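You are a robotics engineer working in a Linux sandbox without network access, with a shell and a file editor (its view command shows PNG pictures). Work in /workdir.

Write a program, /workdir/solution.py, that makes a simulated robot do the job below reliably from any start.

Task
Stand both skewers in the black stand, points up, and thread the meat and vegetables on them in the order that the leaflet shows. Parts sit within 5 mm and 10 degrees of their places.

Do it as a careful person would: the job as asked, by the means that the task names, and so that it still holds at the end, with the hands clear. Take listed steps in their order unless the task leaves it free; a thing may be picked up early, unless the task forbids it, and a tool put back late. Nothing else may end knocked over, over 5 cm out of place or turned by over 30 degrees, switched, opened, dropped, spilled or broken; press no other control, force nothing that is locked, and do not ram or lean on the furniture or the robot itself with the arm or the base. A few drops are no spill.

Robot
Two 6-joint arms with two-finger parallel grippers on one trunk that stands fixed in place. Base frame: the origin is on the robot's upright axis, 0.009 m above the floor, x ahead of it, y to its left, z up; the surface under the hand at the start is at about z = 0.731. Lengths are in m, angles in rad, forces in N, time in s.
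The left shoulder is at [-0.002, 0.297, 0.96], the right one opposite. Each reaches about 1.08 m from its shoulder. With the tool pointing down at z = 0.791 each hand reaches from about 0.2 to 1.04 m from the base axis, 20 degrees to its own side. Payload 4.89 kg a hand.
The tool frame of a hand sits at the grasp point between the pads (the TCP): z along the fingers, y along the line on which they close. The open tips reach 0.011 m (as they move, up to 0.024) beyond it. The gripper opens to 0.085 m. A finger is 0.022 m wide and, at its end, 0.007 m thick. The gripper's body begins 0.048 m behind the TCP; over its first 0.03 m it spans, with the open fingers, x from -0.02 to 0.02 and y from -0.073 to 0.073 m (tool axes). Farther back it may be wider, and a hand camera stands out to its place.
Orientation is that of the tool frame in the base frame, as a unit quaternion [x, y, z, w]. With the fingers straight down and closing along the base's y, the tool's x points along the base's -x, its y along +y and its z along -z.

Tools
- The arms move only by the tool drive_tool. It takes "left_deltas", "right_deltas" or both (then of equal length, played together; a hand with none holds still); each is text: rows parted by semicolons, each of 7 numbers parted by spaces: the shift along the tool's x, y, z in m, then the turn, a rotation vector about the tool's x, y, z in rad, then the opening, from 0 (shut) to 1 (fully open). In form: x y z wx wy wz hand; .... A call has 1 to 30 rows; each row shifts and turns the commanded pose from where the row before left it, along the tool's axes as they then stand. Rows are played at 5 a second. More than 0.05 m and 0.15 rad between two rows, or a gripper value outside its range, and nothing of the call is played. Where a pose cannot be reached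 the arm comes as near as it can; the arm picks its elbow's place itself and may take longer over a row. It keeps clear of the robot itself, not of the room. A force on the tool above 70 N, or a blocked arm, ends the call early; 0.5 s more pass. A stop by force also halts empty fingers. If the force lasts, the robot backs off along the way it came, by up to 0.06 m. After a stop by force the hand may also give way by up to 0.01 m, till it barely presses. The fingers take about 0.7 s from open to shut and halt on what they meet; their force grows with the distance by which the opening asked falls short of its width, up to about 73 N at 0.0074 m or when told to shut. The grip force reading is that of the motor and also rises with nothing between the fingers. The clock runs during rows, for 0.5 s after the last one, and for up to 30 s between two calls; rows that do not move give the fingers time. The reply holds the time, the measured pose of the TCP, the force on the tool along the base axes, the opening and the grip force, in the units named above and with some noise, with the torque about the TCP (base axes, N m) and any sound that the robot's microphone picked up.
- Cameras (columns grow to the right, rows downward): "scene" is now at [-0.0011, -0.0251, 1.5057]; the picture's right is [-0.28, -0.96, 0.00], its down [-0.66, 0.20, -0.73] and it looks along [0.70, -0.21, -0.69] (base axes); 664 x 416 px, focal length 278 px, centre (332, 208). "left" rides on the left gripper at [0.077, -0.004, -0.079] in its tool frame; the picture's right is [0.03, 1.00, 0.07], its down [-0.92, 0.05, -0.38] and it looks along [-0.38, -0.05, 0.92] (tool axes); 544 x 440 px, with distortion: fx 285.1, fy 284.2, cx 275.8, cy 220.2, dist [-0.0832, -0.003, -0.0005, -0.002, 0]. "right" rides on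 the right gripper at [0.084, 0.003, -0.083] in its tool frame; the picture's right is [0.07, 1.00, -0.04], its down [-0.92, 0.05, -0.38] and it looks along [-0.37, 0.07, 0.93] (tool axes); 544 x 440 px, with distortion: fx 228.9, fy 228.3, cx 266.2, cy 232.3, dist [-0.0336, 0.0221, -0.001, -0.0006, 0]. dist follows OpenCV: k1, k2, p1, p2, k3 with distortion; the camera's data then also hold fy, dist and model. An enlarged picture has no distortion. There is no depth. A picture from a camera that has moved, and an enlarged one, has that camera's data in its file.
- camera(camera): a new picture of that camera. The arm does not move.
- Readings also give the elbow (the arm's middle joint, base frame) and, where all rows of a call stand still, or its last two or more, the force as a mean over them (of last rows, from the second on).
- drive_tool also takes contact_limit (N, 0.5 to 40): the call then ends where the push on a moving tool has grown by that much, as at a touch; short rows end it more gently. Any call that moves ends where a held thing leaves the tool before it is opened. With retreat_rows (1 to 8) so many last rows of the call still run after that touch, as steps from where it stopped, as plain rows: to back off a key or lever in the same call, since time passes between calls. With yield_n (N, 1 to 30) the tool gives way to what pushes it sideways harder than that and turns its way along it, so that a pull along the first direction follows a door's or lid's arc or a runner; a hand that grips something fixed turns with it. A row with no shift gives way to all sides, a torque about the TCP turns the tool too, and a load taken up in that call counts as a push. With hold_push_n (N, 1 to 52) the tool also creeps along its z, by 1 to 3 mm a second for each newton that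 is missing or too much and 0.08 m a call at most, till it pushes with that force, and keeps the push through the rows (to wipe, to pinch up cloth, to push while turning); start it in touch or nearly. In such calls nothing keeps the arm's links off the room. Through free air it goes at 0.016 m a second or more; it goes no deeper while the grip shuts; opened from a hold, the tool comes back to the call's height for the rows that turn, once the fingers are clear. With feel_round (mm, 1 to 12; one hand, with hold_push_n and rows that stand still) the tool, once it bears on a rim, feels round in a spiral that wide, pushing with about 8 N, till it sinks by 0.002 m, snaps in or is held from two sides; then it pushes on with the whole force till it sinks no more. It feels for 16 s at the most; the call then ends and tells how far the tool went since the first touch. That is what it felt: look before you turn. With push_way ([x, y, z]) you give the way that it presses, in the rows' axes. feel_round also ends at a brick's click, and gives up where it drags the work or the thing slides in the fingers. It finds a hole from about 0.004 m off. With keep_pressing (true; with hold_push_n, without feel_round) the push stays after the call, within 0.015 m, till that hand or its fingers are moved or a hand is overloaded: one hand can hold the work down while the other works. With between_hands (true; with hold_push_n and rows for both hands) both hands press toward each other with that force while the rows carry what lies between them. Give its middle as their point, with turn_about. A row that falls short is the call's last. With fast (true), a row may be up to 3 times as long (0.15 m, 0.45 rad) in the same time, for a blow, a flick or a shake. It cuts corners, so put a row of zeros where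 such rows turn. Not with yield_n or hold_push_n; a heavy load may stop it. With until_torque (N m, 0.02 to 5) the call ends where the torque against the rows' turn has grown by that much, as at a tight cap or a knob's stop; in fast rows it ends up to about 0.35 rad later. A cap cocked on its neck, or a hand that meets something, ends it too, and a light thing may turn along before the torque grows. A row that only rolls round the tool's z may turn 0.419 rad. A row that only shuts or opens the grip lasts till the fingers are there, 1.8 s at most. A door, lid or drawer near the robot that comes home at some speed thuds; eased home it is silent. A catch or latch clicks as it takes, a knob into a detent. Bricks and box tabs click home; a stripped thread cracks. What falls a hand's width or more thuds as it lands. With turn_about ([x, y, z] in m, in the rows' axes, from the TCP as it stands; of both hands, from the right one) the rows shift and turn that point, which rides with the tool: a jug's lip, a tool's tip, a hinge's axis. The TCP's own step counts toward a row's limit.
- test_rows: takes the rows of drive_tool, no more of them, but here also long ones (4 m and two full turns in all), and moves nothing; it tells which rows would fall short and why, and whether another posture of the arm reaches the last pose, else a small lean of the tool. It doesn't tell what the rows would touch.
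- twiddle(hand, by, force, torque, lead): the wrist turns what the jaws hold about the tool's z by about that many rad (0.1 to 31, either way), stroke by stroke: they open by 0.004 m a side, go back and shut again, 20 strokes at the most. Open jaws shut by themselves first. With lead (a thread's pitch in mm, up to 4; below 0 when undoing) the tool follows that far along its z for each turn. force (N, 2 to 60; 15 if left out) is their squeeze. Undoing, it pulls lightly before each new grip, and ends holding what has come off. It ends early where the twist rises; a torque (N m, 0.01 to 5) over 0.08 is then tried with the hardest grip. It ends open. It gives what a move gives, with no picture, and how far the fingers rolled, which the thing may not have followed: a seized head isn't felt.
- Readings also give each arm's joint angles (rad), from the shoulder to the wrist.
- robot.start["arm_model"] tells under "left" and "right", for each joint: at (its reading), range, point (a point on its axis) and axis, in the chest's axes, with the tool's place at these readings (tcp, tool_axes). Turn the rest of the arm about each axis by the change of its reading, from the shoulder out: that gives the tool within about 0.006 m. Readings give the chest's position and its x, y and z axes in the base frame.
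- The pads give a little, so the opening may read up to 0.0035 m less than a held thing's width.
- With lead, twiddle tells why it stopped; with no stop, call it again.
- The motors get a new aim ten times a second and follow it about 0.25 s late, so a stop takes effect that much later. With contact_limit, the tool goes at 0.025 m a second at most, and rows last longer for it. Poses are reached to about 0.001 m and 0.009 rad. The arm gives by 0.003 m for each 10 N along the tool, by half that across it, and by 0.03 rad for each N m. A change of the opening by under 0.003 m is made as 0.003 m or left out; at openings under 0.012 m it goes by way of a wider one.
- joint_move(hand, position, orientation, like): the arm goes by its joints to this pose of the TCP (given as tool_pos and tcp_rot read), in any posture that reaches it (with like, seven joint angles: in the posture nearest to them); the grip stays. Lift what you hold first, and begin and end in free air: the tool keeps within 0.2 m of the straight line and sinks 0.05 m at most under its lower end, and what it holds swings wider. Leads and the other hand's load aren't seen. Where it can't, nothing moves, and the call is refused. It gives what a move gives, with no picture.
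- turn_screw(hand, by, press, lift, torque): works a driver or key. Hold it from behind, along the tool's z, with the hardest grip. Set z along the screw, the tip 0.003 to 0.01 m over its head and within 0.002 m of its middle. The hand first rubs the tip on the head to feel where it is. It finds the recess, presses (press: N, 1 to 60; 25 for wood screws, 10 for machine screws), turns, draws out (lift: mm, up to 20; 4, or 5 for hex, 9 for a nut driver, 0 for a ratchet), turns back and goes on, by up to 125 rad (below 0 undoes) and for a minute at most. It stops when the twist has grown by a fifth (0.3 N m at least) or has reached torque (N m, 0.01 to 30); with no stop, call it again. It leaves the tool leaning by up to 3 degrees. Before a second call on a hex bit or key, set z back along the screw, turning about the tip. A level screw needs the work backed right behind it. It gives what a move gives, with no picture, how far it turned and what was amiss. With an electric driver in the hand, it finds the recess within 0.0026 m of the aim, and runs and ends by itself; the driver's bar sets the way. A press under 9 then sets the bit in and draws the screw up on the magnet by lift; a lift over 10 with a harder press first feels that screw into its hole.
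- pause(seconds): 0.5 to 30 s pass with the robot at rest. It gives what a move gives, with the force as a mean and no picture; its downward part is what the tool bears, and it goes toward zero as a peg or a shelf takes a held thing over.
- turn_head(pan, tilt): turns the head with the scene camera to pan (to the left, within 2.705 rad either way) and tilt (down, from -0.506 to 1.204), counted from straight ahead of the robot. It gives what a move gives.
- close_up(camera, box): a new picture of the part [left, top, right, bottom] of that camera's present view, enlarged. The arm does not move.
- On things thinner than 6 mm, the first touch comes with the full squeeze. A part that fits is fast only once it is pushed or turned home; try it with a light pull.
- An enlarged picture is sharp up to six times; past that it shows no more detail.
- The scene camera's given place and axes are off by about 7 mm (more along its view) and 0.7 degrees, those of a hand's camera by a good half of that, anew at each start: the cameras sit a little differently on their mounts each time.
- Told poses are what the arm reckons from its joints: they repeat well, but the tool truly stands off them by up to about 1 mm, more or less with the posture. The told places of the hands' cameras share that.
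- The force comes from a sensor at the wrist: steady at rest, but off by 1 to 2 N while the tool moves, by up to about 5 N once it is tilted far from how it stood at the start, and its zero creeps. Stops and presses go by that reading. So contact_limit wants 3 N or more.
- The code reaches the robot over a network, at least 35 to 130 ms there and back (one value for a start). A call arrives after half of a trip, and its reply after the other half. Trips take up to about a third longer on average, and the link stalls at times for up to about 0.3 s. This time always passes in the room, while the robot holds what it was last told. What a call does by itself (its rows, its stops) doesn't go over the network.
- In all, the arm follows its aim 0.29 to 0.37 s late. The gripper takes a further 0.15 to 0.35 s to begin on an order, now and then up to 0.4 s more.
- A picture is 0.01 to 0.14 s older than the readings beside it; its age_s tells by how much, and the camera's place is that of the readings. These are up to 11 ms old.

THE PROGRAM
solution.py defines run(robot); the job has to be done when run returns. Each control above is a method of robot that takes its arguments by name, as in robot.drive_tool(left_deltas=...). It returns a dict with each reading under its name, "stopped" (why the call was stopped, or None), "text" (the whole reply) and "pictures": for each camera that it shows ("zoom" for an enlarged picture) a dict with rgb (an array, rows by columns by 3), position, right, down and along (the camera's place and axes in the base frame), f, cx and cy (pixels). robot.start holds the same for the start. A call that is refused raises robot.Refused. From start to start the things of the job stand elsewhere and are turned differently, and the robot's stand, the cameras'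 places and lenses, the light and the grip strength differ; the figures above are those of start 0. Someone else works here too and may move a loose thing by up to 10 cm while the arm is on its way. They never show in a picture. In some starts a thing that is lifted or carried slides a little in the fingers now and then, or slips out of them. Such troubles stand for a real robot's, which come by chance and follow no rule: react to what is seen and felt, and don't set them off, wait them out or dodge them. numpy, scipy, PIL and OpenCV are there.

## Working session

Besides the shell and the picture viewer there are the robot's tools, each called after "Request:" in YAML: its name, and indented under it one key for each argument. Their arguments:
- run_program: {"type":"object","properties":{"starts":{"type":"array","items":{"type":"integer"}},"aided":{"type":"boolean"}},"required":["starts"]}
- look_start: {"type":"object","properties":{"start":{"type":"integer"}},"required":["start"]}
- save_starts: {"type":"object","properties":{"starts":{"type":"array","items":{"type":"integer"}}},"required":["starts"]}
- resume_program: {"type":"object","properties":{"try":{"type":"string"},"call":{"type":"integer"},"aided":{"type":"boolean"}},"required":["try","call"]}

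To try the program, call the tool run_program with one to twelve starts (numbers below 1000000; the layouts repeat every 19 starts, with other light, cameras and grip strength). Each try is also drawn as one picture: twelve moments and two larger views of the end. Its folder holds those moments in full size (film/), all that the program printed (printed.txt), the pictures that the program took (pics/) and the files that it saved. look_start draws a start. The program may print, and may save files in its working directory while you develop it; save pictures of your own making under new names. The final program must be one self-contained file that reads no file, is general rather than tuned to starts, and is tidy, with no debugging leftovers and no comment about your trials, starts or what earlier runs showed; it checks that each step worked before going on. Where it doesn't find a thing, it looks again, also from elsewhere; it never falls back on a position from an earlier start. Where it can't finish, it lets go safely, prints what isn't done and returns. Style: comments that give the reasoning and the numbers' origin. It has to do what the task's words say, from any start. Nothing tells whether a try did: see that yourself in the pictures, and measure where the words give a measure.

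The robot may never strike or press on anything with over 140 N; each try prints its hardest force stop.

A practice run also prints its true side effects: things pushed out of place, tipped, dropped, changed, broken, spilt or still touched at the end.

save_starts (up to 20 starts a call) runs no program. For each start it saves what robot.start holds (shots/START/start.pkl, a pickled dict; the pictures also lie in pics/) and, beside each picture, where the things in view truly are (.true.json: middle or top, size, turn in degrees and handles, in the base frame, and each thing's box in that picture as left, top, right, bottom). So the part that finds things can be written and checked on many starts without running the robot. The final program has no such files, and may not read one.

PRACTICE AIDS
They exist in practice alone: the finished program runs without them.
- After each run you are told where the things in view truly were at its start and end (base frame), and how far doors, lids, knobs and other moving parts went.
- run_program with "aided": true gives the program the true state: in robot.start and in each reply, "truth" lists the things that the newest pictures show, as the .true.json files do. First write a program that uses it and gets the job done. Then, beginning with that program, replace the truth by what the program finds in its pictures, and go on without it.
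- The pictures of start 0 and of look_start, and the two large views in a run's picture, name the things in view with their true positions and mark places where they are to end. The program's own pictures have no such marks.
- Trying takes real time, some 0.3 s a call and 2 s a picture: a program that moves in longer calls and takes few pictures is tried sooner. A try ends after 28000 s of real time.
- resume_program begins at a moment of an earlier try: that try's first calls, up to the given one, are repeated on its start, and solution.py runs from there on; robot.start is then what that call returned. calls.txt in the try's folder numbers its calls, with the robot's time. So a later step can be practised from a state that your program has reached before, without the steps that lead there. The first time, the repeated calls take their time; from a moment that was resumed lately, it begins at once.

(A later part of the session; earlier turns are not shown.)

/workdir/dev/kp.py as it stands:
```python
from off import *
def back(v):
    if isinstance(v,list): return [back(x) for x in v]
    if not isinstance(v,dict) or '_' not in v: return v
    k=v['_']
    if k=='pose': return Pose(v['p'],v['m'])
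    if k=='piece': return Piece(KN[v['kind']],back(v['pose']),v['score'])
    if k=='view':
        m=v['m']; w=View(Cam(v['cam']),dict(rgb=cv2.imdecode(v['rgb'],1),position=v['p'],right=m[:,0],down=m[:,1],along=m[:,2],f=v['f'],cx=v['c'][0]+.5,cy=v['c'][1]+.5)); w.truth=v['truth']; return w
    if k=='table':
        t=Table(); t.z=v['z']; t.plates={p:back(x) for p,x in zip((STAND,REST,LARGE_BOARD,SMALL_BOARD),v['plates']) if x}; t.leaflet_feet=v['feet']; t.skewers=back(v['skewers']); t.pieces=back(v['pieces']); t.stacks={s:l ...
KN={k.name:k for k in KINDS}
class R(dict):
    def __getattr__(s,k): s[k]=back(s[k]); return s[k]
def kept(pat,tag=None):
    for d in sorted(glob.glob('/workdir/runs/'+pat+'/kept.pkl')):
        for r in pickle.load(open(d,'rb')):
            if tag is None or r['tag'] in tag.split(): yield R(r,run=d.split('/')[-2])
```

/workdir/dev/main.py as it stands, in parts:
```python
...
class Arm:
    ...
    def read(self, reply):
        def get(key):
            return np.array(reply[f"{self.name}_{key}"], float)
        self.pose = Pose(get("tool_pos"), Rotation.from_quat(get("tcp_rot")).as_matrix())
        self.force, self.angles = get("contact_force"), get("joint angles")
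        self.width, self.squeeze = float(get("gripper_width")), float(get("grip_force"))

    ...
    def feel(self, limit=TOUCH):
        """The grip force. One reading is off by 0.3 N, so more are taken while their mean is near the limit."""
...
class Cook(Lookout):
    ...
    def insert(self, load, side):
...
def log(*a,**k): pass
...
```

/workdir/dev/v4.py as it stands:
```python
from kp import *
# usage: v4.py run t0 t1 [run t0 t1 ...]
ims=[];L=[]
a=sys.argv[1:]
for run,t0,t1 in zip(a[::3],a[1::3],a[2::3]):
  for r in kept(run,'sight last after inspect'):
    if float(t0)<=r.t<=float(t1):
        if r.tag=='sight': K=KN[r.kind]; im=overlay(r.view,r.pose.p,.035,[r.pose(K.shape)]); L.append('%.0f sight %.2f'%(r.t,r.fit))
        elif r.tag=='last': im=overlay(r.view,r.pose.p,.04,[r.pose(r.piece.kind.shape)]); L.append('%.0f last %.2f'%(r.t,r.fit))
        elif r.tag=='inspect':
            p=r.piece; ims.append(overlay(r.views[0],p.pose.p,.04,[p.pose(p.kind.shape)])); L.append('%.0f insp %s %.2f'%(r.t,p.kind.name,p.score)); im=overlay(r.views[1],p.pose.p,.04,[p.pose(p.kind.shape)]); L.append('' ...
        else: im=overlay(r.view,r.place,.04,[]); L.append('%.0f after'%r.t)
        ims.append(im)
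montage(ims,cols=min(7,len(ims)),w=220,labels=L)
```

Request:
run_program:
  starts: [306,312,313,314,315,316,317,318,106,302,320,328]
  aided: true

```text
start 306: the program ran to its end; ended at 1396 s after 934 calls; force stops 0; side effects: none; picture: runs/036_start306/film.png
truly, at the start (base frame, m): skewer stand middle [0.844, -0.159, 0.75], turned -78.0 degrees; steel skewer middle [0.674, -0.198, 0.759], turned -170.0 degrees; steel skewer middle [0.73, -0.191, 0.759], turned 176.0 degrees; red onion round middle [0.661, -0.404, 0.74], turned 150.0 degrees; lamb cube middle [0.862, 0.037, 0.756], turned 72.0 degrees; green pepper chunk middle [0.729, -0.383, 0.742], turned 178.0 degrees; lamb cube middle [0.658, -0.028, 0.746], turned 99.0 degrees; small tomato middle [0.968, -0.126, 0.748], turned -51.0 degrees; aubergine round middle [0.959, -0.577, 0.745], turned 98.0 degrees; kofte ball middle [0.689, 0.032, 0.744], turned 6.0 degrees; aubergine round middle [0.961, -0.21, 0.745], turned 173.0 degrees; kofte ball middle [0.996, -0.057, 0.744], turned 13.0 degrees; small tomato middle [0.682, -0.625, 0.748], turned -61.0 degrees; skewer rest middle [0.702, -0.171, 0.747], turned -86.0 degrees; meat board middle [0.871, 0.109, 0.737], turned -96.0 degrees
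truly, at the end (base frame, m): skewer stand middle [0.844, -0.159, 0.75], turned -78.0 degrees; steel skewer middle [0.833, -0.105, 0.854], turned 73.0 degrees; steel skewer middle [0.856, -0.213, 0.854], turned 66.0 degrees; red onion round middle [0.834, -0.105, 0.811], turned 178.0 degrees; lamb cube middle [0.833, -0.105, 0.833], turned 94.0 degrees; green pepper chunk middle [0.832, -0.106, 0.856], turned -160.0 degrees; lamb cube middle [0.835, -0.105, 0.88], turned 93.0 degrees; small tomato middle [0.856, -0.212, 0.919], turned -110.0 degrees; aubergine round middle [0.857, -0.213, 0.866], turned 120.0 degrees; kofte ball middle [0.857, -0.213, 0.891], turned -22.0 degrees; aubergine round middle [0.856, -0.212, 0.816], turned 115.0 degrees; kofte ball middle [0.854, -0.213, 0.841], turned 4.0 degrees; small tomato middle [0.834, -0.105, 0.91], turned -14.0 degrees
1395.6 ! end; real 1.17e+03 cpu 38.2

start 312: the program ran to its end; ended at 1317 s after 870 calls; force stops 0; side effects: none; picture: runs/036_start312/film.png
truly, at the start (base frame, m): skewer stand middle [0.857, -0.078, 0.753], turned -88.0 degrees; steel skewer middle [0.689, -0.081, 0.762], turned -21.0 degrees; steel skewer middle [0.752, -0.091, 0.762], turned -173.0 degrees; red onion round middle [0.972, -0.409, 0.743], turned 29.0 degrees; lamb cube middle [0.718, 0.202, 0.749], turned 71.0 degrees; green pepper chunk middle [0.949, -0.206, 0.745], turned -110.0 degrees; lamb cube middle [0.665, 0.1, 0.749], turned -39.0 degrees; small tomato middle [0.656, -0.284, 0.751], turned 116.0 degrees; aubergine round middle [0.86, -0.56, 0.758], turned -149.0 degrees; kofte ball middle [0.888, 0.26, 0.757], turned -100.0 degrees; aubergine round middle [0.832, -0.369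, 0.758], turned 94.0 degrees; kofte ball middle [0.831, 0.333, 0.747], turned -19.0 degrees; small tomato middle [0.762, -0.321, 0.761], turned 19.0 degrees; vegetable board middle [0.809, -0.435, 0.74], turned -95.0 degrees; skewer rest middle [0.713, -0.059, 0.75], turned -94.0 degrees; recipe chart middle [1.134, -0.309, 0.868], turned -87.0 degrees
truly, at the end (base frame, m): skewer stand middle [0.857, -0.078, 0.753], turned -88.0 degrees; steel skewer middle [0.855, -0.023, 0.857], turned 78.0 degrees; steel skewer middle [0.859, -0.133, 0.857], turned 69.0 degrees; red onion round middle [0.854, -0.023, 0.814], turned 66.0 degrees; lamb cube middle [0.856, -0.023, 0.884], turned 95.0 degrees; green pepper chunk middle [0.856, -0.024, 0.86], turned -146.0 degrees; lamb cube middle [0.856, -0.024, 0.836], turned -88.0 degrees; small tomato middle [0.855, -0.023, 0.914], turned 133.0 degrees; aubergine round middle [0.859, -0.132, 0.869], turned -117.0 degrees; kofte ball middle [0.858, -0.132, 0.844], turned -114.0 degrees; aubergine round middle [0.858, -0.132, 0.819], turned 146.0 degrees; kofte ball middle [0.86, -0.133, 0.894], turned -32.0 degrees; small tomato middle [0.859, -0.133, 0.922], turned 31.0 degrees
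1316.6 ! end; real 1.11e+03 cpu 39.5

start 313: the program ran to its end; ended at 1389 s after 971 calls; force stops 0; side effects: none; picture: runs/036_start313/film.png
truly, at the start (base frame, m): 
truly, at the end (base frame, m): skewer stand middle [0.836, -0.251, 0.751], turned -86.0 degrees; steel skewer middle [0.841, -0.306, 0.855], turned 60.0 degrees; steel skewer middle [0.833, -0.196, 0.855], turned 66.0 degrees; red onion round middle [0.834, -0.196, 0.812], turned 109.0 degrees; lamb cube middle [0.833, -0.196, 0.881], turned 112.0 degrees; green pepper chunk middle [0.834, -0.196, 0.858], turned 109.0 degrees; lamb cube middle [0.834, -0.196, 0.834], turned -61.0 degrees; small tomato middle [0.832, -0.195, 0.911], turned 68.0 degrees; aubergine round middle [0.84, -0.306, 0.817], turned 43.0 degrees; kofte ball middle [0.839, -0.306, 0.842], turned 55.0 degrees; aubergine round middle [0.84, -0.306, 0.867], turned -104.0 degrees; kofte ball middle [0.842, -0.306, 0.892], turned 157.0 degrees; small tomato middle [0.842, -0.306, 0.92], turned 165.0 degrees
1389.2 ! end; real 1.21e+03 cpu 38.6

start 314: the program ran to its end; ended at 1348 s after 882 calls; force stops 0; side effects: none; picture: runs/036_start314/film.png
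truly, at the start (base frame, m): skewer stand middle [0.884, -0.179, 0.754], turned 84.0 degrees; steel skewer middle [0.709, -0.188, 0.763], turned -175.0 degrees; steel skewer middle [0.762, -0.196, 0.763], turned 171.0 degrees; red onion round middle [0.976, -0.553, 0.744], turned -117.0 degrees; lamb cube middle [0.687, -0.009, 0.75], turned 3.0 degrees; green pepper chunk middle [0.891, -0.36, 0.756], turned -155.0 degrees; lamb cube middle [0.729, 0.133, 0.75], turned 73.0 degrees; small tomato middle [0.701, -0.367, 0.752], turned 171.0 degrees; aubergine round middle [0.832, -0.476, 0.759], turned -135.0 degrees; kofte ball middle [0.881, 0.026, 0.758], turned 13.0 degrees; aubergine round middle [0.74, -0.565, 0.759], turned 138.0 degrees; kofte ball middle [0.808, 0.273, 0.748], turned 16.0 degrees; small tomato middle [0.775, -0.421, 0.762], turned 166.0 degrees; meat board middle [0.883, 0.083, 0.741], turned -108.0 degrees; skewer rest middle [0.739, -0.163, 0.751], turned -90.0 degrees; vegetable board middle [0.832, -0.473, 0.741], turned -96.0 degrees
truly, at the end (base frame, m): skewer stand middle [0.884, -0.179, 0.754], turned 84.0 degrees; steel skewer middle [0.891, -0.124, 0.858], turned 72.0 degrees; steel skewer middle [0.878, -0.234, 0.858], turned 65.0 degrees; red onion round middle [0.892, -0.124, 0.815], turned -88.0 degrees; lamb cube middle [0.89, -0.123, 0.837], turned -5.0 degrees; green pepper chunk middle [0.89, -0.124, 0.861], turned -158.0 degrees; lamb cube middle [0.892, -0.124, 0.885], turned 86.0 degrees; small tomato middle [0.891, -0.124, 0.915], turned -170.0 degrees; aubergine round middle [0.877, -0.234, 0.82], turned -116.0 degrees; kofte ball middle [0.878, -0.233, 0.895], turned -3.0 degrees; aubergine round middle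 [0.879, -0.233, 0.87], turned 162.0 degrees; kofte ball middle [0.879, -0.233, 0.845], turned -20.0 degrees; small tomato middle [0.879, -0.233, 0.923], turned -176.0 degrees
1347.7 ! end; real 1.14e+03 cpu 39

start 315: the program ran to its end; ended at 1335 s after 915 calls; force stops 0; side effects: none; picture: runs/036_start315/film.png
truly, at the start (base frame, m): skewer stand middle [0.872, -0.002, 0.762], turned -75.0 degrees; steel skewer middle [0.66, -0.064, 0.771], turned -160.0 degrees; steel skewer middle [0.718, -0.049, 0.771], turned -160.0 degrees; red onion round middle [0.693, -0.223, 0.752], turned 72.0 degrees; lamb cube middle [0.946, 0.333, 0.758], turned 93.0 degrees; green pepper chunk middle [0.738, -0.268, 0.76], turned 74.0 degrees; lamb cube middle [0.674, 0.126, 0.758], turned -137.0 degrees; small tomato middle [0.984, -0.215, 0.76], turned 22.0 degrees; aubergine round middle [0.859, -0.362, 0.767], turned 17.0 degrees; kofte ball middle [0.707, 0.308, 0.761], turned 74.0 degrees; aubergine round middle [0.704, -0.502, 0.757], turned 53.0 degrees; kofte ball middle [0.774, 0.368, 0.76], turned -47.0 degrees; small tomato middle [0.679, -0.301, 0.76], turned 39.0 degrees; meat board middle [0.84, 0.272, 0.749], turned -64.0 degrees; skewer rest middle [0.683, -0.033, 0.759], turned -75.0 degrees; vegetable board middle [0.865, -0.34, 0.749], turned -78.0 degrees
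truly, at the end (base frame, m): skewer stand middle [0.872, -0.002, 0.762], turned -75.0 degrees; steel skewer middle [0.858, 0.052, 0.866], turned 79.0 degrees; steel skewer middle [0.886, -0.055, 0.866], turned 76.0 degrees; red onion round middle [0.858, 0.052, 0.823], turned 112.0 degrees; lamb cube middle [0.858, 0.052, 0.844], turned 100.0 degrees; green pepper chunk middle [0.858, 0.051, 0.868], turned -81.0 degrees; lamb cube middle [0.857, 0.052, 0.892], turned -165.0 degrees; small tomato middle [0.887, -0.055, 0.93], turned 38.0 degrees; aubergine round middle [0.885, -0.054, 0.828], turned 46.0 degrees; kofte ball middle [0.886, -0.054, 0.853], turned -145.0 degrees; aubergine round middle [0.886, -0.054, 0.877], turned 93.0 degrees; kofte ball middle [0.886, -0.056, 0.902], turned -144.0 degrees; small tomato middle [0.857, 0.052, 0.922], turned 78.0 degrees
1334.7 ! end; real 1.14e+03 cpu 39.3

start 316: the program ran to its end; ended at 1317 s after 894 calls; force stops 0; side effects: none; picture: runs/036_start316/film.png
truly, at the start (base frame, m): skewer stand middle [0.896, -0.089, 0.761], turned -102.0 degrees; steel skewer middle [0.669, -0.128, 0.77], turned -168.0 degrees; steel skewer middle [0.739, -0.122, 0.77], turned 14.0 degrees; red onion round middle [0.732, -0.396, 0.751], turned -57.0 degrees; lamb cube middle [0.862, 0.342, 0.757], turned -163.0 degrees; green pepper chunk middle [0.829, -0.603, 0.753], turned 59.0 degrees; lamb cube middle [0.79, -0.005, 0.757], turned 99.0 degrees; small tomato middle [0.694, -0.305, 0.759], turned 154.0 degrees; aubergine round middle [0.974, -0.278, 0.756], turned -70.0 degrees; kofte ball middle [0.963, 0.127, 0.755], turned 127.0 degrees; aubergine round middle [0.898, -0.347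, 0.766], turned -62.0 degrees; kofte ball middle [0.738, 0.255, 0.755], turned 120.0 degrees; small tomato middle [0.852, -0.269, 0.769], turned -45.0 degrees; skewer rest middle [0.696, -0.1, 0.758], turned -83.0 degrees; vegetable board middle [0.872, -0.393, 0.748], turned -80.0 degrees; meat board middle [0.844, 0.184, 0.748], turned -98.0 degrees
truly, at the end (base frame, m): skewer stand middle [0.896, -0.089, 0.761], turned -102.0 degrees; steel skewer middle [0.908, -0.035, 0.865], turned 73.0 degrees; steel skewer middle [0.885, -0.143, 0.865], turned 70.0 degrees; red onion round middle [0.907, -0.035, 0.821], turned -44.0 degrees; lamb cube middle [0.909, -0.035, 0.891], turned 173.0 degrees; green pepper chunk middle [0.907, -0.036, 0.867], turned 88.0 degrees; lamb cube middle [0.907, -0.035, 0.843], turned 80.0 degrees; small tomato middle [0.909, -0.035, 0.921], turned 158.0 degrees; aubergine round middle [0.886, -0.142, 0.877], turned -72.0 degrees; kofte ball middle [0.885, -0.143, 0.902], turned 110.0 degrees; aubergine round middle [0.885, -0.142, 0.827], turned -59.0 degrees; kofte ball middle [0.884, -0.143, 0.852], turned 93.0 degrees; small tomato middle [0.886, -0.142, 0.93], turned -42.0 degrees
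1316.8 ! end; real 1.14e+03 cpu 37.7

start 317: the program ran to its end; ended at 1335 s after 909 calls; force stops 0; side effects: none; picture: runs/036_start317/film.png
truly, at the start (base frame, m): skewer stand middle [0.878, -0.087, 0.754], turned -101.0 degrees; steel skewer middle [0.693, -0.093, 0.763], turned -169.0 degrees; steel skewer middle [0.752, -0.088, 0.763], turned -169.0 degrees; red onion round middle [0.694, -0.386, 0.744], turned 98.0 degrees; lamb cube middle [0.821, 0.078, 0.76], turned 74.0 degrees; green pepper chunk middle [0.838, -0.311, 0.756], turned 103.0 degrees; lamb cube middle [0.94, 0.351, 0.75], turned 170.0 degrees; small tomato middle [0.975, -0.281, 0.752], turned 83.0 degrees; aubergine round middle [0.905, -0.306, 0.759], turned -100.0 degrees; kofte ball middle [0.704, 0.136, 0.758], turned 168.0 degrees; aubergine round middle [0.873, -0.576, 0.749], turned 162.0 degrees; kofte ball middle [0.773, 0.372, 0.748], turned -130.0 degrees; small tomato middle [0.688, -0.279, 0.752], turned 161.0 degrees; meat board middle [0.787, 0.178, 0.741], turned -107.0 degrees; skewer rest middle [0.72, -0.066, 0.751], turned -85.0 degrees; vegetable board middle [0.88, -0.376, 0.741], turned -75.0 degrees
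truly, at the end (base frame, m): skewer stand middle [0.878, -0.087, 0.754], turned -101.0 degrees; steel skewer middle [0.889, -0.033, 0.858], turned 73.0 degrees; steel skewer middle [0.867, -0.141, 0.858], turned 70.0 degrees; red onion round middle [0.889, -0.033, 0.815], turned 111.0 degrees; lamb cube middle [0.89, -0.034, 0.884], turned 82.0 degrees; green pepper chunk middle [0.888, -0.033, 0.861], turned 167.0 degrees; lamb cube middle [0.889, -0.033, 0.837], turned 149.0 degrees; small tomato middle [0.868, -0.141, 0.923], turned 92.0 degrees; aubergine round middle [0.866, -0.142, 0.82], turned -97.0 degrees; kofte ball middle [0.868, -0.141, 0.895], turned 141.0 degrees; aubergine round middle [0.868, -0.141, 0.87], turned -175.0 degrees; kofte ball middle [0.867, -0.142, 0.845], turned -167.0 degrees; small tomato middle [0.889, -0.034, 0.914], turned 165.0 degrees
1334.5 ! end; real 1.11e+03 cpu 38.4

start 318: the program ran to its end; ended at 1573 s after 1079 calls; force stops 0; side effects: none; picture: runs/036_start318/film.png
truly, at the start (base frame, m): skewer stand middle [0.911, -0.098, 0.757], turned -82.0 degrees; steel skewer middle [0.699, -0.029, 0.766], turned -160.0 degrees; steel skewer middle [0.744, -0.041, 0.766], turned -172.0 degrees; red onion round middle [0.694, -0.314, 0.747], turned -47.0 degrees; lamb cube middle [0.815, 0.069, 0.753], turned -11.0 degrees; green pepper chunk middle [0.7, -0.555, 0.749], turned 154.0 degrees; lamb cube middle [0.782, -0.403, 0.763], turned 2.0 degrees; small tomato middle [0.849, 0.296, 0.765], turned 90.0 degrees; aubergine round middle [0.924, -0.404, 0.762], turned -21.0 degrees; kofte ball middle [0.631, -0.035, 0.751], turned 92.0 degrees; aubergine round middle [0.669,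 -0.476, 0.752], turned 67.0 degrees; kofte ball middle [0.8, 0.222, 0.761], turned 130.0 degrees; small tomato middle [0.7, -0.25, 0.755], turned -173.0 degrees; skewer rest middle [0.72, -0.008, 0.754], turned -92.0 degrees; meat board middle [0.845, 0.233, 0.744], turned -93.0 degrees
truly, at the end (base frame, m): skewer stand middle [0.911, -0.098, 0.757], turned -82.0 degrees; steel skewer middle [0.919, -0.152, 0.861], turned 70.0 degrees; steel skewer middle [0.903, -0.044, 0.861], turned 72.0 degrees; red onion round middle [0.902, -0.044, 0.818], turned -33.0 degrees; lamb cube middle [0.904, -0.044, 0.888], turned -3.0 degrees; green pepper chunk middle [0.902, -0.043, 0.864], turned -167.0 degrees; lamb cube middle [0.902, -0.044, 0.84], turned 30.0 degrees; small tomato middle [0.919, -0.152, 0.926], turned 64.0 degrees; aubergine round middle [0.918, -0.152, 0.823], turned -2.0 degrees; kofte ball middle [0.919, -0.152, 0.848], turned 85.0 degrees; aubergine round middle [0.92, -0.152, 0.873], turned 101.0 degrees; kofte ball middle [0.92, -0.152, 0.898], turned 103.0 degrees; small tomato middle [0.904, -0.044, 0.918], turned -155.0 degrees
1573.1 ! end; real 1.41e+03 cpu 39.9

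start 106: the program ran to its end; ended at 1263 s after 865 calls; force stops 0; side effects: none; picture: runs/036_start106/film.png
truly, at the start (base frame, m): skewer stand middle [0.872, -0.002, 0.762], turned -75.0 degrees; steel skewer middle [0.66, -0.064, 0.771], turned -160.0 degrees; steel skewer middle [0.718, -0.049, 0.771], turned -160.0 degrees; red onion round middle [0.693, -0.223, 0.752], turned 72.0 degrees; lamb cube middle [0.946, 0.333, 0.758], turned 93.0 degrees; green pepper chunk middle [0.738, -0.27, 0.76], turned 77.0 degrees; lamb cube middle [0.674, 0.126, 0.758], turned -137.0 degrees; small tomato middle [0.984, -0.215, 0.76], turned 22.0 degrees; aubergine round middle [0.859, -0.362, 0.767], turned 17.0 degrees; kofte ball middle [0.707, 0.308, 0.761], turned 74.0 degrees; aubergine round middle [0.704, -0.502, 0.757], turned 53.0 degrees; kofte ball middle [0.775, 0.367, 0.761], turned -47.0 degrees; small tomato middle [0.679, -0.301, 0.76], turned 39.0 degrees; skewer rest middle [0.683, -0.033, 0.759], turned -75.0 degrees; vegetable board middle [0.865, -0.34, 0.749], turned -78.0 degrees; meat board middle [0.84, 0.272, 0.749], turned -64.0 degrees
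truly, at the end (base frame, m): skewer stand middle [0.872, -0.002, 0.762], turned -75.0 degrees; steel skewer middle [0.886, -0.055, 0.866], turned 76.0 degrees; steel skewer middle [0.857, 0.051, 0.866], turned 78.0 degrees; red onion round middle [0.857, 0.052, 0.823], turned 112.0 degrees; lamb cube middle [0.858, 0.051, 0.844], turned 88.0 degrees; green pepper chunk middle [0.857, 0.051, 0.868], turned -84.0 degrees; lamb cube middle [0.858, 0.051, 0.892], turned -164.0 degrees; small tomato middle [0.887, -0.054, 0.93], turned 37.0 degrees; aubergine round middle [0.885, -0.054, 0.828], turned 42.0 degrees; kofte ball middle [0.887, -0.056, 0.852], turned -144.0 degrees; aubergine round middle [0.887, -0.054, 0.877], turned 88.0 degrees; kofte ball middle [0.887, -0.055, 0.902], turned -132.0 degrees; small tomato middle [0.858, 0.051, 0.922], turned 79.0 degrees
1263.3 ! end; real 1.09e+03 cpu 38.2

start 302: the program ran to its end; ended at 2579 s after 1712 calls; force stops 0; side effects: st tomato1 broken; picture: runs/036_start302/film.png
truly, at the start (base frame, m): skewer stand middle [0.888, -0.199, 0.752], turned 96.0 degrees; steel skewer middle [0.689, -0.135, 0.761], turned -172.0 degrees; steel skewer middle [0.74, -0.141, 0.761], turned -178.0 degrees; red onion round middle [0.91, -0.541, 0.752], turned -160.0 degrees; lamb cube middle [0.734, -0.427, 0.758], turned 47.0 degrees; green pepper chunk middle [0.954, 0.062, 0.754], turned -147.0 degrees; lamb cube middle [0.869, 0.11, 0.758], turned -105.0 degrees; small tomato middle [0.913, -0.398, 0.751], turned -156.0 degrees; aubergine round middle [0.777, -0.639, 0.757], turned -19.0 degrees; kofte ball middle [0.663, 0.044, 0.746], turned 164.0 degrees; aubergine round middle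 [0.66, -0.417, 0.747], turned 39.0 degrees; kofte ball middle [0.889, -0.023, 0.746], turned -3.0 degrees; small tomato middle [0.627, -0.297, 0.75], turned -131.0 degrees; skewer rest middle [0.711, -0.115, 0.749], turned -93.0 degrees; meat board middle [0.875, 0.109, 0.739], turned -78.0 degrees; vegetable board middle [0.826, -0.5, 0.739], turned -77.0 degrees
truly, at the end (base frame, m): skewer stand middle [0.888, -0.199, 0.752], turned 96.0 degrees; steel skewer middle [0.882, -0.144, 0.856], turned 71.0 degrees; steel skewer middle [0.894, -0.253, 0.856], turned 65.0 degrees; red onion round middle [0.882, -0.143, 0.813], turned -128.0 degrees; lamb cube middle [0.883, -0.144, 0.883], turned 87.0 degrees; green pepper chunk middle [0.882, -0.143, 0.859], turned -160.0 degrees; lamb cube middle [0.883, -0.144, 0.835], turned -157.0 degrees; small tomato middle [0.884, -0.144, 0.913], turned -148.0 degrees; aubergine round middle [0.893, -0.254, 0.868], turned 13.0 degrees; kofte ball middle [0.893, -0.254, 0.893], turned 136.0 degrees; aubergine round middle [0.893, -0.253, 0.818], turned 51.0 degrees; kofte ball middle [0.893, -0.254, 0.843], turned 34.0 degrees; small tomato middle [1.216, -0.185, 0.749], turned 10.0 degrees
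1359.2 ! retry the point missed the tomato's bore 
1371.2 ! retry the tomato has slid in the fingers 
1385.6 ! retry the point missed the tomato's bore 
1397.7 ! retry the tomato has slid in the fingers 
1418.2 ! SETBACK thread_next (0) the tomato has slid in the fingers 
1839.6 ! SETBACK thread_next (1) the fingers closed on nothing 
2081.0 ! SETBACK thread_next (1) the tomato is not on the skewer 
2160.6 ! SETBACK thread_next (1) no tomato is in sight 
2241.2 ! SETBACK thread_next (1) no tomato is in sight 
2320.4 ! SETBACK thread_next (1) no tomato is in sight 
2401.4 ! SETBACK thread_next (1) no tomato is in sight 
2484.2 ! SETBACK thread_next (1) no tomato is in sight 
2566.9 ! SETBACK thread_next (1) no tomato is in sight 
Not done: the right skewer lacks tomato.
The last trouble: no tomato is in sight.
2578.5 ! end; real 2.14e+03 cpu 94.3

start 320: the program ran to its end; ended at 1262 s after 862 calls; force stops 0; side effects: none; picture: runs/036_start320/film.png
truly, at the start (base frame, m): skewer stand middle [0.911, -0.069, 0.76], turned -74.0 degrees; steel skewer middle [0.716, -0.135, 0.769], turned -141.0 degrees; steel skewer middle [0.769, -0.096, 0.769], turned -147.0 degrees; red onion round middle [0.714, -0.287, 0.75], turned 34.0 degrees; lamb cube middle [0.661, 0.046, 0.756], turned 55.0 degrees; green pepper chunk middle [0.808, 0.153, 0.762], turned -138.0 degrees; lamb cube middle [0.848, -0.379, 0.766], turned -75.0 degrees; small tomato middle [1.026, -0.436, 0.758], turned -103.0 degrees; aubergine round middle [0.691, -0.372, 0.755], turned 19.0 degrees; kofte ball middle [0.73, 0.074, 0.759], turned -83.0 degrees; aubergine round middle [0.905, -0.517, 0.765], turned -45.0 degrees; kofte ball middle [0.789, 0.226, 0.764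], turned -151.0 degrees; small tomato middle [0.75, -0.551, 0.758], turned 41.0 degrees; skewer rest middle [0.731, -0.088, 0.757], turned -63.0 degrees; meat board middle [0.812, 0.184, 0.747], turned -93.0 degrees
truly, at the end (base frame, m): skewer stand middle [0.911, -0.07, 0.76], turned -74.0 degrees; steel skewer middle [0.896, -0.017, 0.864], turned 74.0 degrees; steel skewer middle [0.926, -0.123, 0.864], turned 67.0 degrees; red onion round middle [0.897, -0.016, 0.821], turned 55.0 degrees; lamb cube middle [0.895, -0.018, 0.843], turned 34.0 degrees; green pepper chunk middle [0.896, -0.018, 0.867], turned -152.0 degrees; lamb cube middle [0.897, -0.016, 0.891], turned -57.0 degrees; small tomato middle [0.897, -0.017, 0.921], turned -77.0 degrees; aubergine round middle [0.926, -0.123, 0.826], turned 36.0 degrees; kofte ball middle [0.927, -0.123, 0.901], turned -27.0 degrees; aubergine round middle [0.927, -0.122, 0.876], turned -19.0 degrees; kofte ball middle [0.928, -0.123, 0.851], turned -175.0 degrees; small tomato middle [0.927, -0.122, 0.929], turned 67.0 degrees
1261.6 ! end; real 1.06e+03 cpu 38.9

start 328: the program ran to its end; ended at 1447 s after 979 calls; force stops 0; side effects: none; picture: runs/036_start328/film.png
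truly, at the start (base frame, m): skewer stand middle [0.894, -0.078, 0.75], turned -85.0 degrees; steel skewer middle [0.655, -0.106, 0.759], turned 174.0 degrees; steel skewer middle [0.713, -0.118, 0.759], turned 174.0 degrees; red onion round middle [0.753, -0.331, 0.75], turned 161.0 degrees; lamb cube middle [0.919, 0.082, 0.75], turned -19.0 degrees; green pepper chunk middle [0.916, -0.232, 0.742], turned 17.0 degrees; lamb cube middle [0.833, 0.235, 0.756], turned 179.0 degrees; small tomato middle [0.861, -0.574, 0.748], turned 75.0 degrees; aubergine round middle [0.998, -0.393, 0.745], turned 154.0 degrees; kofte ball middle [0.676, 0.061, 0.744], turned 158.0 degrees; aubergine round middle [0.712, -0.42, 0.745], turned -101.0 degrees; kofte ball middle [0.93, 0.297, 0.744], turned -80.0 degrees; small tomato middle [0.881, -0.456, 0.758], turned -32.0 degrees; vegetable board middle [0.838, -0.385, 0.737], turned -74.0 degrees; skewer rest middle [0.689, -0.088, 0.747], turned -101.0 degrees; meat board middle [0.82, 0.173, 0.737], turned -95.0 degrees
truly, at the end (base frame, m): skewer stand middle [0.894, -0.078, 0.75], turned -85.0 degrees; steel skewer middle [0.89, -0.023, 0.854], turned 73.0 degrees; steel skewer middle [0.899, -0.133, 0.854], turned 71.0 degrees; red onion round middle [0.89, -0.024, 0.81], turned -179.0 degrees; lamb cube middle [0.889, -0.024, 0.88], turned -5.0 degrees; green pepper chunk middle [0.89, -0.024, 0.856], turned 29.0 degrees; lamb cube middle [0.891, -0.022, 0.832], turned 174.0 degrees; small tomato middle [0.889, -0.024, 0.91], turned 115.0 degrees; aubergine round middle [0.897, -0.133, 0.815], turned 179.0 degrees; kofte ball middle [0.9, -0.134, 0.89], turned 143.0 degrees; aubergine round middle [0.899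, -0.133, 0.865], turned -77.0 degrees; kofte ball middle [0.9, -0.134, 0.84], turned -101.0 degrees; small tomato middle [0.899, -0.133, 0.918], turned -7.0 degrees
1447.3 ! end; real 1.21e+03 cpu 39.2
```

```bash
cd /workdir/dev; awk '$1>1230 && $1<2090' ../runs/036_start302/log.txt | grep -v "  feel\|  pinch \|stand by" | cut -c1-150; python v4.py 036_start302 1230 2090
```

```text
1338.1 pinched -1.22 -2.55 3.5 
1338.1   sight 0.535 [ 1.4  1.3 -2. ] 
1340.5   sight 0.552 [ 1.   1.2 -2. ] 
1340.5 in hand [-0.324 -0.187 -0.054] -0.953 4.1 | err [-1.3 -0.4 -0.8] tilt 0
1354.0   sight 0.507 [ 2.3  1.6 -4.8] 
1354.0 in hand [0.442 0.256 0.074] 2.49 3.3 | err [-0.6 -0.3 -1.6] tilt 0
1359.2   sight 0.494 [  5.3   3.4 -13.9] 
1359.2 in hand [  3.9   2.3 -11.9] 10.5 3.9 | err [  4.   -0.  -12.7] tilt 0
1359.2 ! retry the point missed the tomato's bore 
1371.2   sight 0.487 [-3.1 -1.2 10. ] 
1371.2 in hand [-4.4 -2.6 11.8] 0.378 3.8 | err [-1.9 -0.5 -1.8] tilt 0
1371.2 ! retry the tomato has slid in the fingers 
1381.4   sight 0.506 [ 3.   2.  -5.2] 
1381.4 in hand [1.061 0.613 0.184] 3.39 3.8 | err [-0.  -0.4 -1.3] tilt 0
1385.6   sight 0.495 [  5.1   3.1 -13.6] 
1385.6 in hand [  3.5   2.1 -11.6] 9.88 3.2 | err [  3.5  -0.5 -13. ] tilt 0
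1385.6 ! retry the point missed the tomato's bore 
1397.7   sight 0.505 [-3.  -1.3  9.4] 
1397.7 in hand [-4.4 -2.6 11.4] -0.0263 3.8 | err [-1.4  0.1 -0.6] tilt 0
1397.7 ! retry the tomato has slid in the fingers 
1418.2 ! SETBACK thread_next (0) the tomato has slid in the fingers 
1438.0 inspect tomato 0.825 tomato 0.966 [-0.025 -0.013  1.   ] | err [-0.6  0.  -0.2] tilt 0
1443.3 last look right 1.9 15 0.899 [0.191 0.837 0.   ] | err [-0.4  0.8 -0.7] tilt 0
1538.9 pinched -0.89 -2.15 3.75 
1538.9   sight 0.551 [ 0.5  1.4 -1.7] 
1541.3   sight 0.544 [ 0.09   0.868 -0.75 ] 
1541.3 in hand [-0.266 -0.462 -0.072] -0.96 4.4 | err [-0.9  0.1 -1.2] tilt 0
1554.2   sight 0.526 [ 0.8  2.4 -3.8] 
1554.2 in hand [0.356 0.62  0.098] 2.13 3.8 | err [-0.1 -0.8 -1.2] tilt 0
1558.6   sight 0.527 [ 0.8  1.7 -3.7] 
1558.6 in hand [0.044 0.077 0.013] 1.87 4.1 | err [-0.5 -0.6 -1.2] tilt 0
1566.6 seated [0.328 0.121 0.352] [-0.7 -1.6 -0.6] 4 
1571.8 on seat 0.908 1 | err [-0.3  0.2 -0.7] tilt 0
1590.3 inspect tomato 0.918 tomato 0.947 [-0.022 -0.007  1.   ] | err [-0.1  0.5 -0.9] tilt 0
1595.7 last look right 0.768 15 0.966 [-0.091  0.139  0.   ] | err [-0.2  0.6 -0.7] tilt 0
1759.5    > drive_tool stopped in row 1 (right hand): the held thing left the tool; the commanded pose is now the measured one 
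1839.6 ! SETBACK thread_next (1) the fingers closed on nothing 
1867.6 inspect tomato 0.52 tomato 0.432 [-0.087  0.236  0.968] | err [ 0.8 -4.1  0.7] tilt 0
1874.7 last look right 5.05 103 0.43 [-0.426  0.631  0.   ] | err [ 0.4 -3.5  0.6] tilt 0
2049.5 pinched -1.28 -1.35 2 
2049.5   sight 0.504 [-1.7  0.3  0.6] 
2051.9   sight 0.504 [-1.285  0.391  0.605] 
2051.9 in hand [ 0.213 -0.123 -0.033] -0.672 1.6 | err [ 0.4 -4.7  0.5] tilt 0
2064.6   sight 0.494 [-1.267  0.561  0.219] 
2064.6 in hand [ 0.198 -0.114 -0.03 ] 0.98 1.6 | err [-5.6 -1.3 -0.6] tilt 15
2068.8   sight 0.483 [-1.8  0.6  0.2] 
2068.8 in hand [-0.186  0.107  0.028] -1.89 1.1 | err [-5.1 -1.2 -0.3] tilt 10
2071.3    > drive_tool stopped in row 10 (right hand): the held thing left the tool; the commanded pose is now the measured one 
2075.9 seated [0.508 0.015 0.939] [ 0.1 -2.8  1.4] 1.3 
2081.0 on seat 0.575 8.2e-06 | err [   5.8 -109.4    7.3] tilt 0
2081.0 ! SETBACK thread_next (1) the tomato is not on the skewer 
```

View /workdir/tmp/a.png

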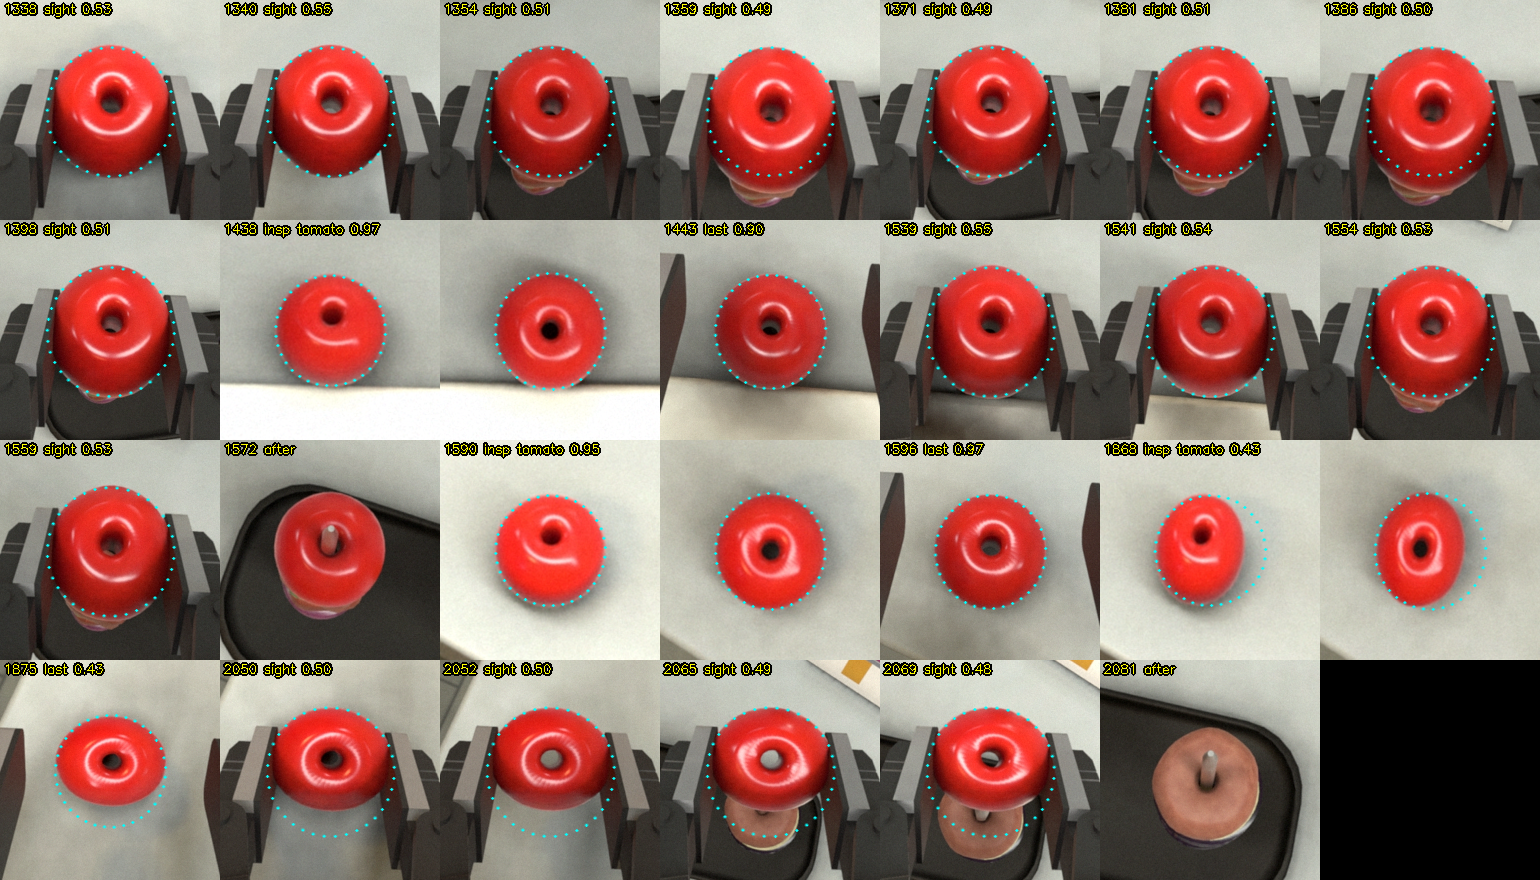

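```bash
cd /workdir/dev; grep ready ../runs/036_start302/log.txt | cut -c1-100; awk '$1>1660 && $1<1775' ../runs/036_start302/log.txt | grep  "  feel\|  pinch " | paste - - | awk '{$1=$1};1' | cut -c1-130; echo; for d in ../runs/03[56]*; do echo -n "${d: -12} S=$(grep ready $d/log.txt | grep -o '([0-9. ]*)' | head -1): "; grep "inspect\|pinched" $d/log.txt | awk '$2=="inspect"{k=substr($3,1,1)} $2=="pinched"{printf "%s%.1f ",k,$5}'; echo; done
```

```text
 115.0 ready 0.771 [ 0.888 -0.199  0.733] 140 17 (58.5 72) ([1.7 1.7 0.2] [ 0.4  5.6 -9.2] [ 6.  -1.
1660.1 feel (0.3 0.4) 1660.1 pinch -0.2 0.355 0.35
1664.0 feel (0.5 0.7) 1664.0 pinch -0.32 -0.645 0.6
1667.8 feel (0.9 0) 1667.8 pinch -0.35 -0.645 0.45
1670.6 feel (0.1) 1670.6 pinch -0.38 -0.245 0.1
1674.5 feel (0.2 0.6) 1674.5 pinch -0.5 -0.245 0.4
1678.3 feel (0.8 0.5) 1678.3 pinch -0.53 -0.245 0.65
1682.2 feel (0.6 0.5) 1682.2 pinch -0.56 -0.245 0.55
1685.0 feel (0.1) 1685.0 pinch -0.59 -0.245 0.1
1689.0 feel (0.7 0.4) 1689.0 pinch -0.71 0.355 0.55
1693.0 feel (1.2 1.1) 1693.0 pinch -0.74 -0.945 1.15
1696.9 feel (0.9 1.1) 1696.9 pinch -0.77 -0.645 1
1700.7 feel (0.6 0.9) 1700.7 pinch -0.8 -0.645 0.75
1704.6 feel (0.8 1.2) 1704.6 pinch -0.83 -0.645 1
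1708.5 feel (1 1) 1708.5 pinch -0.86 -0.645 1
1712.5 feel (0.5 0.3) 1712.5 pinch -0.89 -0.245 0.4
1716.4 feel (1.1 0.4) 1716.4 pinch -0.92 -0.245 0.75
1727.0 feel (1.9 1.5 1.5 1.2 1.1 1.4 1.3 1.3) 1727.0 pinch -0.95 -0.945 1.4
1736.6 feel (1.2 1.1 1.2 1.8 1.1 1.2 1) 1736.6 pinch -0.98 -0.945 1.23
1742.8 feel (1.3 1.3 1.3 0.7) 1742.8 pinch -1.01 -0.945 1.15
1750.3 feel (1.1 1.4 0.9 1.3 1.1) 1750.3 pinch -1.04 -0.645 1.16
1756.3 feel (1 1.2 1.2 0.5) 1756.3 pinch -1.07 -0.645 0.975
1759.5 feel (0) 1759.5 pinch -1.1 -1.35 0
1763.4 feel (0.2 0.5) 1763.4 pinch -1.22 -1.35 0.35
1766.2 feel (0.1) 1766.2 pinch -1.34 -1.35 0.1
1768.8 feel (0.1) 1768.8 pinch -1.46 -1.35 0.1
1772.8 feel (0.3 0.4) 1772.8 pinch -1.58 -1.35 0.35

035_start300 S=(52.9 52.1): o2.5 a2.2 l2.3 k2.5 p4.2 a2.1 l2.1 k2.3 t1.9 t2.8 
035_start301 S=(35.8 37.1): o1.5 a1.6 l1.6 k1.6 p1.9 a1.3 l1.9 k1.5 t1.9 t1.4 
035_start302 S=(58.5 72): o3.5 a3.6 l2.5 k1.9 p2.7 a2.7 l3.0 k2.2 t1.7 t1.6 
035_start303 S=(13.7 19.9): o1.3 a1.0 l1.2 k1.0 p1.1 a1.4 l0.8 k1.8 t1.0 t1.0 
035_start304 S=(40.5 53.6): o3.0 a3.4 l2.5 k1.9 p2.0 a3.8 l2.0 k1.9 t2.0 t2.2 
035_start305 S=(30.8 30.4): o1.8 a1.9 l1.7 k1.6 p2.0 a1.7 l1.4 k2.0 t1.4 t1.6 
035_start307 S=(21.9 19.6): o1.8 a1.4 l1.4 k1.4 p1.5 a1.4 l1.3 k1.9 t1.5 t1.3 
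035_start308 S=(58.5 64.6): o4.0 a3.8 l2.0 k2.2 p3.5 a3.8 l2.5 k2.0 t2.8 t2.5 
035_start309 S=(56.2 56.2): o1.8 a1.8 l3.5 k2.8 p2.1 a1.8 l2.0 l2.0 k2.5 t1.8 t2.2 
035_start310 S=(56.7 55.8): o3.9 a3.5 l2.0 k1.8 p2.5 a2.1 l2.9 l2.3 l2.6 k1.7 t3.2 t3.0 
035_start311 S=(74.5 68.7): o2.8 a2.8 l2.6 k3.7 p2.5 a2.4 l2.3 k3.4 t3.3 t3.2 
035_start313 S=(21.9 21.5): o1.2 a1.1 l1.1 k1.0 p1.5 l1.4 t1.7 
036_start106 S=(16.1 21.8): o2.0 a1.5 l1.0 k1.3 p1.3 a1.6 l1.3 k1.6 t1.4 t0.8 
036_start302 S=(58.5 72): o4.0 a2.1 l3.1 k2.1 p2.3 a3.2 l3.1 k2.1 t3.5 t3.8 t2.0 
036_start306 S=(29.3 29.3): o1.2 a1.3 l2.0 k1.3 p1.3 a1.2 l1.5 k1.8 t1.9 t1.9 
036_start312 S=(44.5 29.1): o2.6 a2.6 l1.9 k1.6 p2.0 a2.1 l2.0 k1.6 t2.0 t2.4 
036_start313 S=(21.5 21.8): o1.2 a1.2 l1.4 k1.1 p1.9 a0.9 l1.6 k1.0 t1.1 t1.2 
036_start314 S=(54.2 54.4): o3.2 a3.0 l3.2 k2.5 p2.4 a3.7 l2.8 k2.2 t3.0 t3.0 
036_start315 S=(30.1 31.4): o1.7 a1.2 l1.3 k1.6 p2.1 a1.6 l1.2 k1.6 t1.9 t1.8 
036_start316 S=(53.6 53.5): o2.9 a3.0 l2.4 k2.4 p1.9 a3.3 l2.2 k2.4 t2.1 t2.2 
036_start317 S=(19.5 19.2): o1.0 a0.9 l1.1 k1.3 p1.2 a1.0 l0.9 k1.6 t1.4 t1.5 
036_start318 S=(62.9 60): o3.0 a3.8 l2.2 k3.4 p2.3 a4.2 l1.9 k3.0 t1.9 t1.9 
036_start320 S=(28.2 27.9): o2.0 a2.5 l2.0 k1.3 p1.6 a1.4 l2.1 k1.6 t1.1 t1.3 
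036_start328 S=(47.6 70.1): o2.2 a2.2 l2.4 k3.4 p1.8 a1.8 l2.2 k3.1 t1.9 t2.0 
```

```bash
cd /workdir/dev; cat plot.py | head -30; cat > pn.py <<'E'
import pickle,glob,re,numpy as np
def pinches(pat):
    out=[]
    for d in sorted(glob.glob('/workdir/runs/'+pat)):
        try: L=open(d+'/log.txt').read().split('\n')
        except Exception: continue
        S=None;cur=None;rows=[];feel=None
        for l in L:
            w=l.split()
            if len(w)<3: continue
            if w[1]=='ready': S=dict(zip(('right','left'),map(float,re.search(r'\(([\d. ]+)\)',l).group(1).split())))
            if w[1]=='inspect': kind=w[2]
            if w[1]=='last': cur=dict(run=d.split('/')[-1],t=float(w[0]),kind=kind,arm=w[3],S=S[w[3]],rows=[],end=None); out.append(cur)
            if w[1]=='feel': feel=[float(x) for x in re.findall(r'[\d.]+',l)[1:]]
            if cur and not cur['end']:
                if w[1]=='pinch': cur['rows'].append([*map(float,w[2:5]),len(feel),feel[0],float(w[0])])
                if w[1]=='pinched': cur['end']='ok'
                if 'left the tool' in l: cur['end']='spike'
    for c in out: c['rows']=np.array(c['rows'])
    return [c for c in out if len(c['rows'])]
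E
python - <<'E'
import sys; sys.path.insert(0,'/workdir/dev')
from pn import *
import cv2
P=[c for c in pinches('03[56]*') if c['kind']=='tomato']
P.sort(key=lambda c:c['S'])
W,H=200,150; im=np.full((H*6,W*8,3),255,np.uint8)
for i,c in enumerate(P[:48]):
    x0,y0=i%8*W,i//8*H; r=c['rows']
    X=lambda o:int(x0+10+(1.3-o)*55); Y=lambda f:int(y0+H-35-f*26)
    for f in (0,1,2): cv2.line(im,(x0+10,Y(f)),(x0+W-10,Y(f)),(220,220,220))
    for o in (1,0,-1): cv2.line(im,(X(o),y0+15),(X(o),y0+H-5),(220,220,220))
    for o,w,f,*_ in r: cv2.circle(im,(X(o),Y(f)),2,(0,0,220),-1); cv2.circle(im,(X(o),Y(w-o)),1,(220,0,0),-1)
    cv2.putText(im,'%s S%.0f %s'%(c['run'][1:3]+'/'+c['run'][-3:],c['S'],c['end']),(x0+5,y0+12),0,.4,(0,0,0))
cv2.imwrite('/workdir/tmp/a.png',im)
E
```

```text
import cv2,numpy as np,os
class Fig:
    def __init__(s,r,c,w=500,h=300): s.im=np.full((r*h,c*w,3),255,np.uint8); s.c,s.w,s.h=c,w,h; s.k=-1
    def ax(s,title,xl,yl,dx=1,dy=1):
        s.k+=1; s.xl,s.yl=xl,yl; s.o=(s.k%s.c*s.w,s.k//s.c*s.h)
        for x in np.arange(np.ceil(xl[0]/dx)*dx,xl[1],dx): cv2.line(s.im,s.p(x,yl[0]),s.p(x,yl[1]),(215,)*3); cv2.putText(s.im,'%g'%x,tuple(np.add(s.p(x,yl[0]),(-8,12)).tolist()),0,.35,0)
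        for y in np.arange(np.ceil(yl[0]/dy)*dy,yl[1],dy): cv2.line(s.im,s.p(xl[0],y),s.p(xl[1],y),(215,)*3); cv2.putText(s.im,'%g'%y,tuple(np.add(s.p(xl[0],y),(-24,3)).tolist()),0,.35,0)
        cv2.putText(s.im,title,(s.o[0]+30,s.o[1]+12),0,.45,0)
    def p(s,x,y): return (int(s.o[0]+28+(x-s.xl[0])/(s.xl[1]-s.xl[0])*(s.w-34)),int(s.o[1]+s.h-16-np.clip((y-s.yl[0])/(s.yl[1]-s.yl[0]),0,1)*(s.h-34)))
    def pts(s,x,y,col=(255,0,0),r=2):
        for a,b in zip(x,y): cv2.circle(s.im,s.p(a,b),r,col,-1)
    def save(s,f='/workdir/tmp/a.png'):
        if os.path.exists(f): os.remove(f)
        cv2.imwrite(f,s.im)
```

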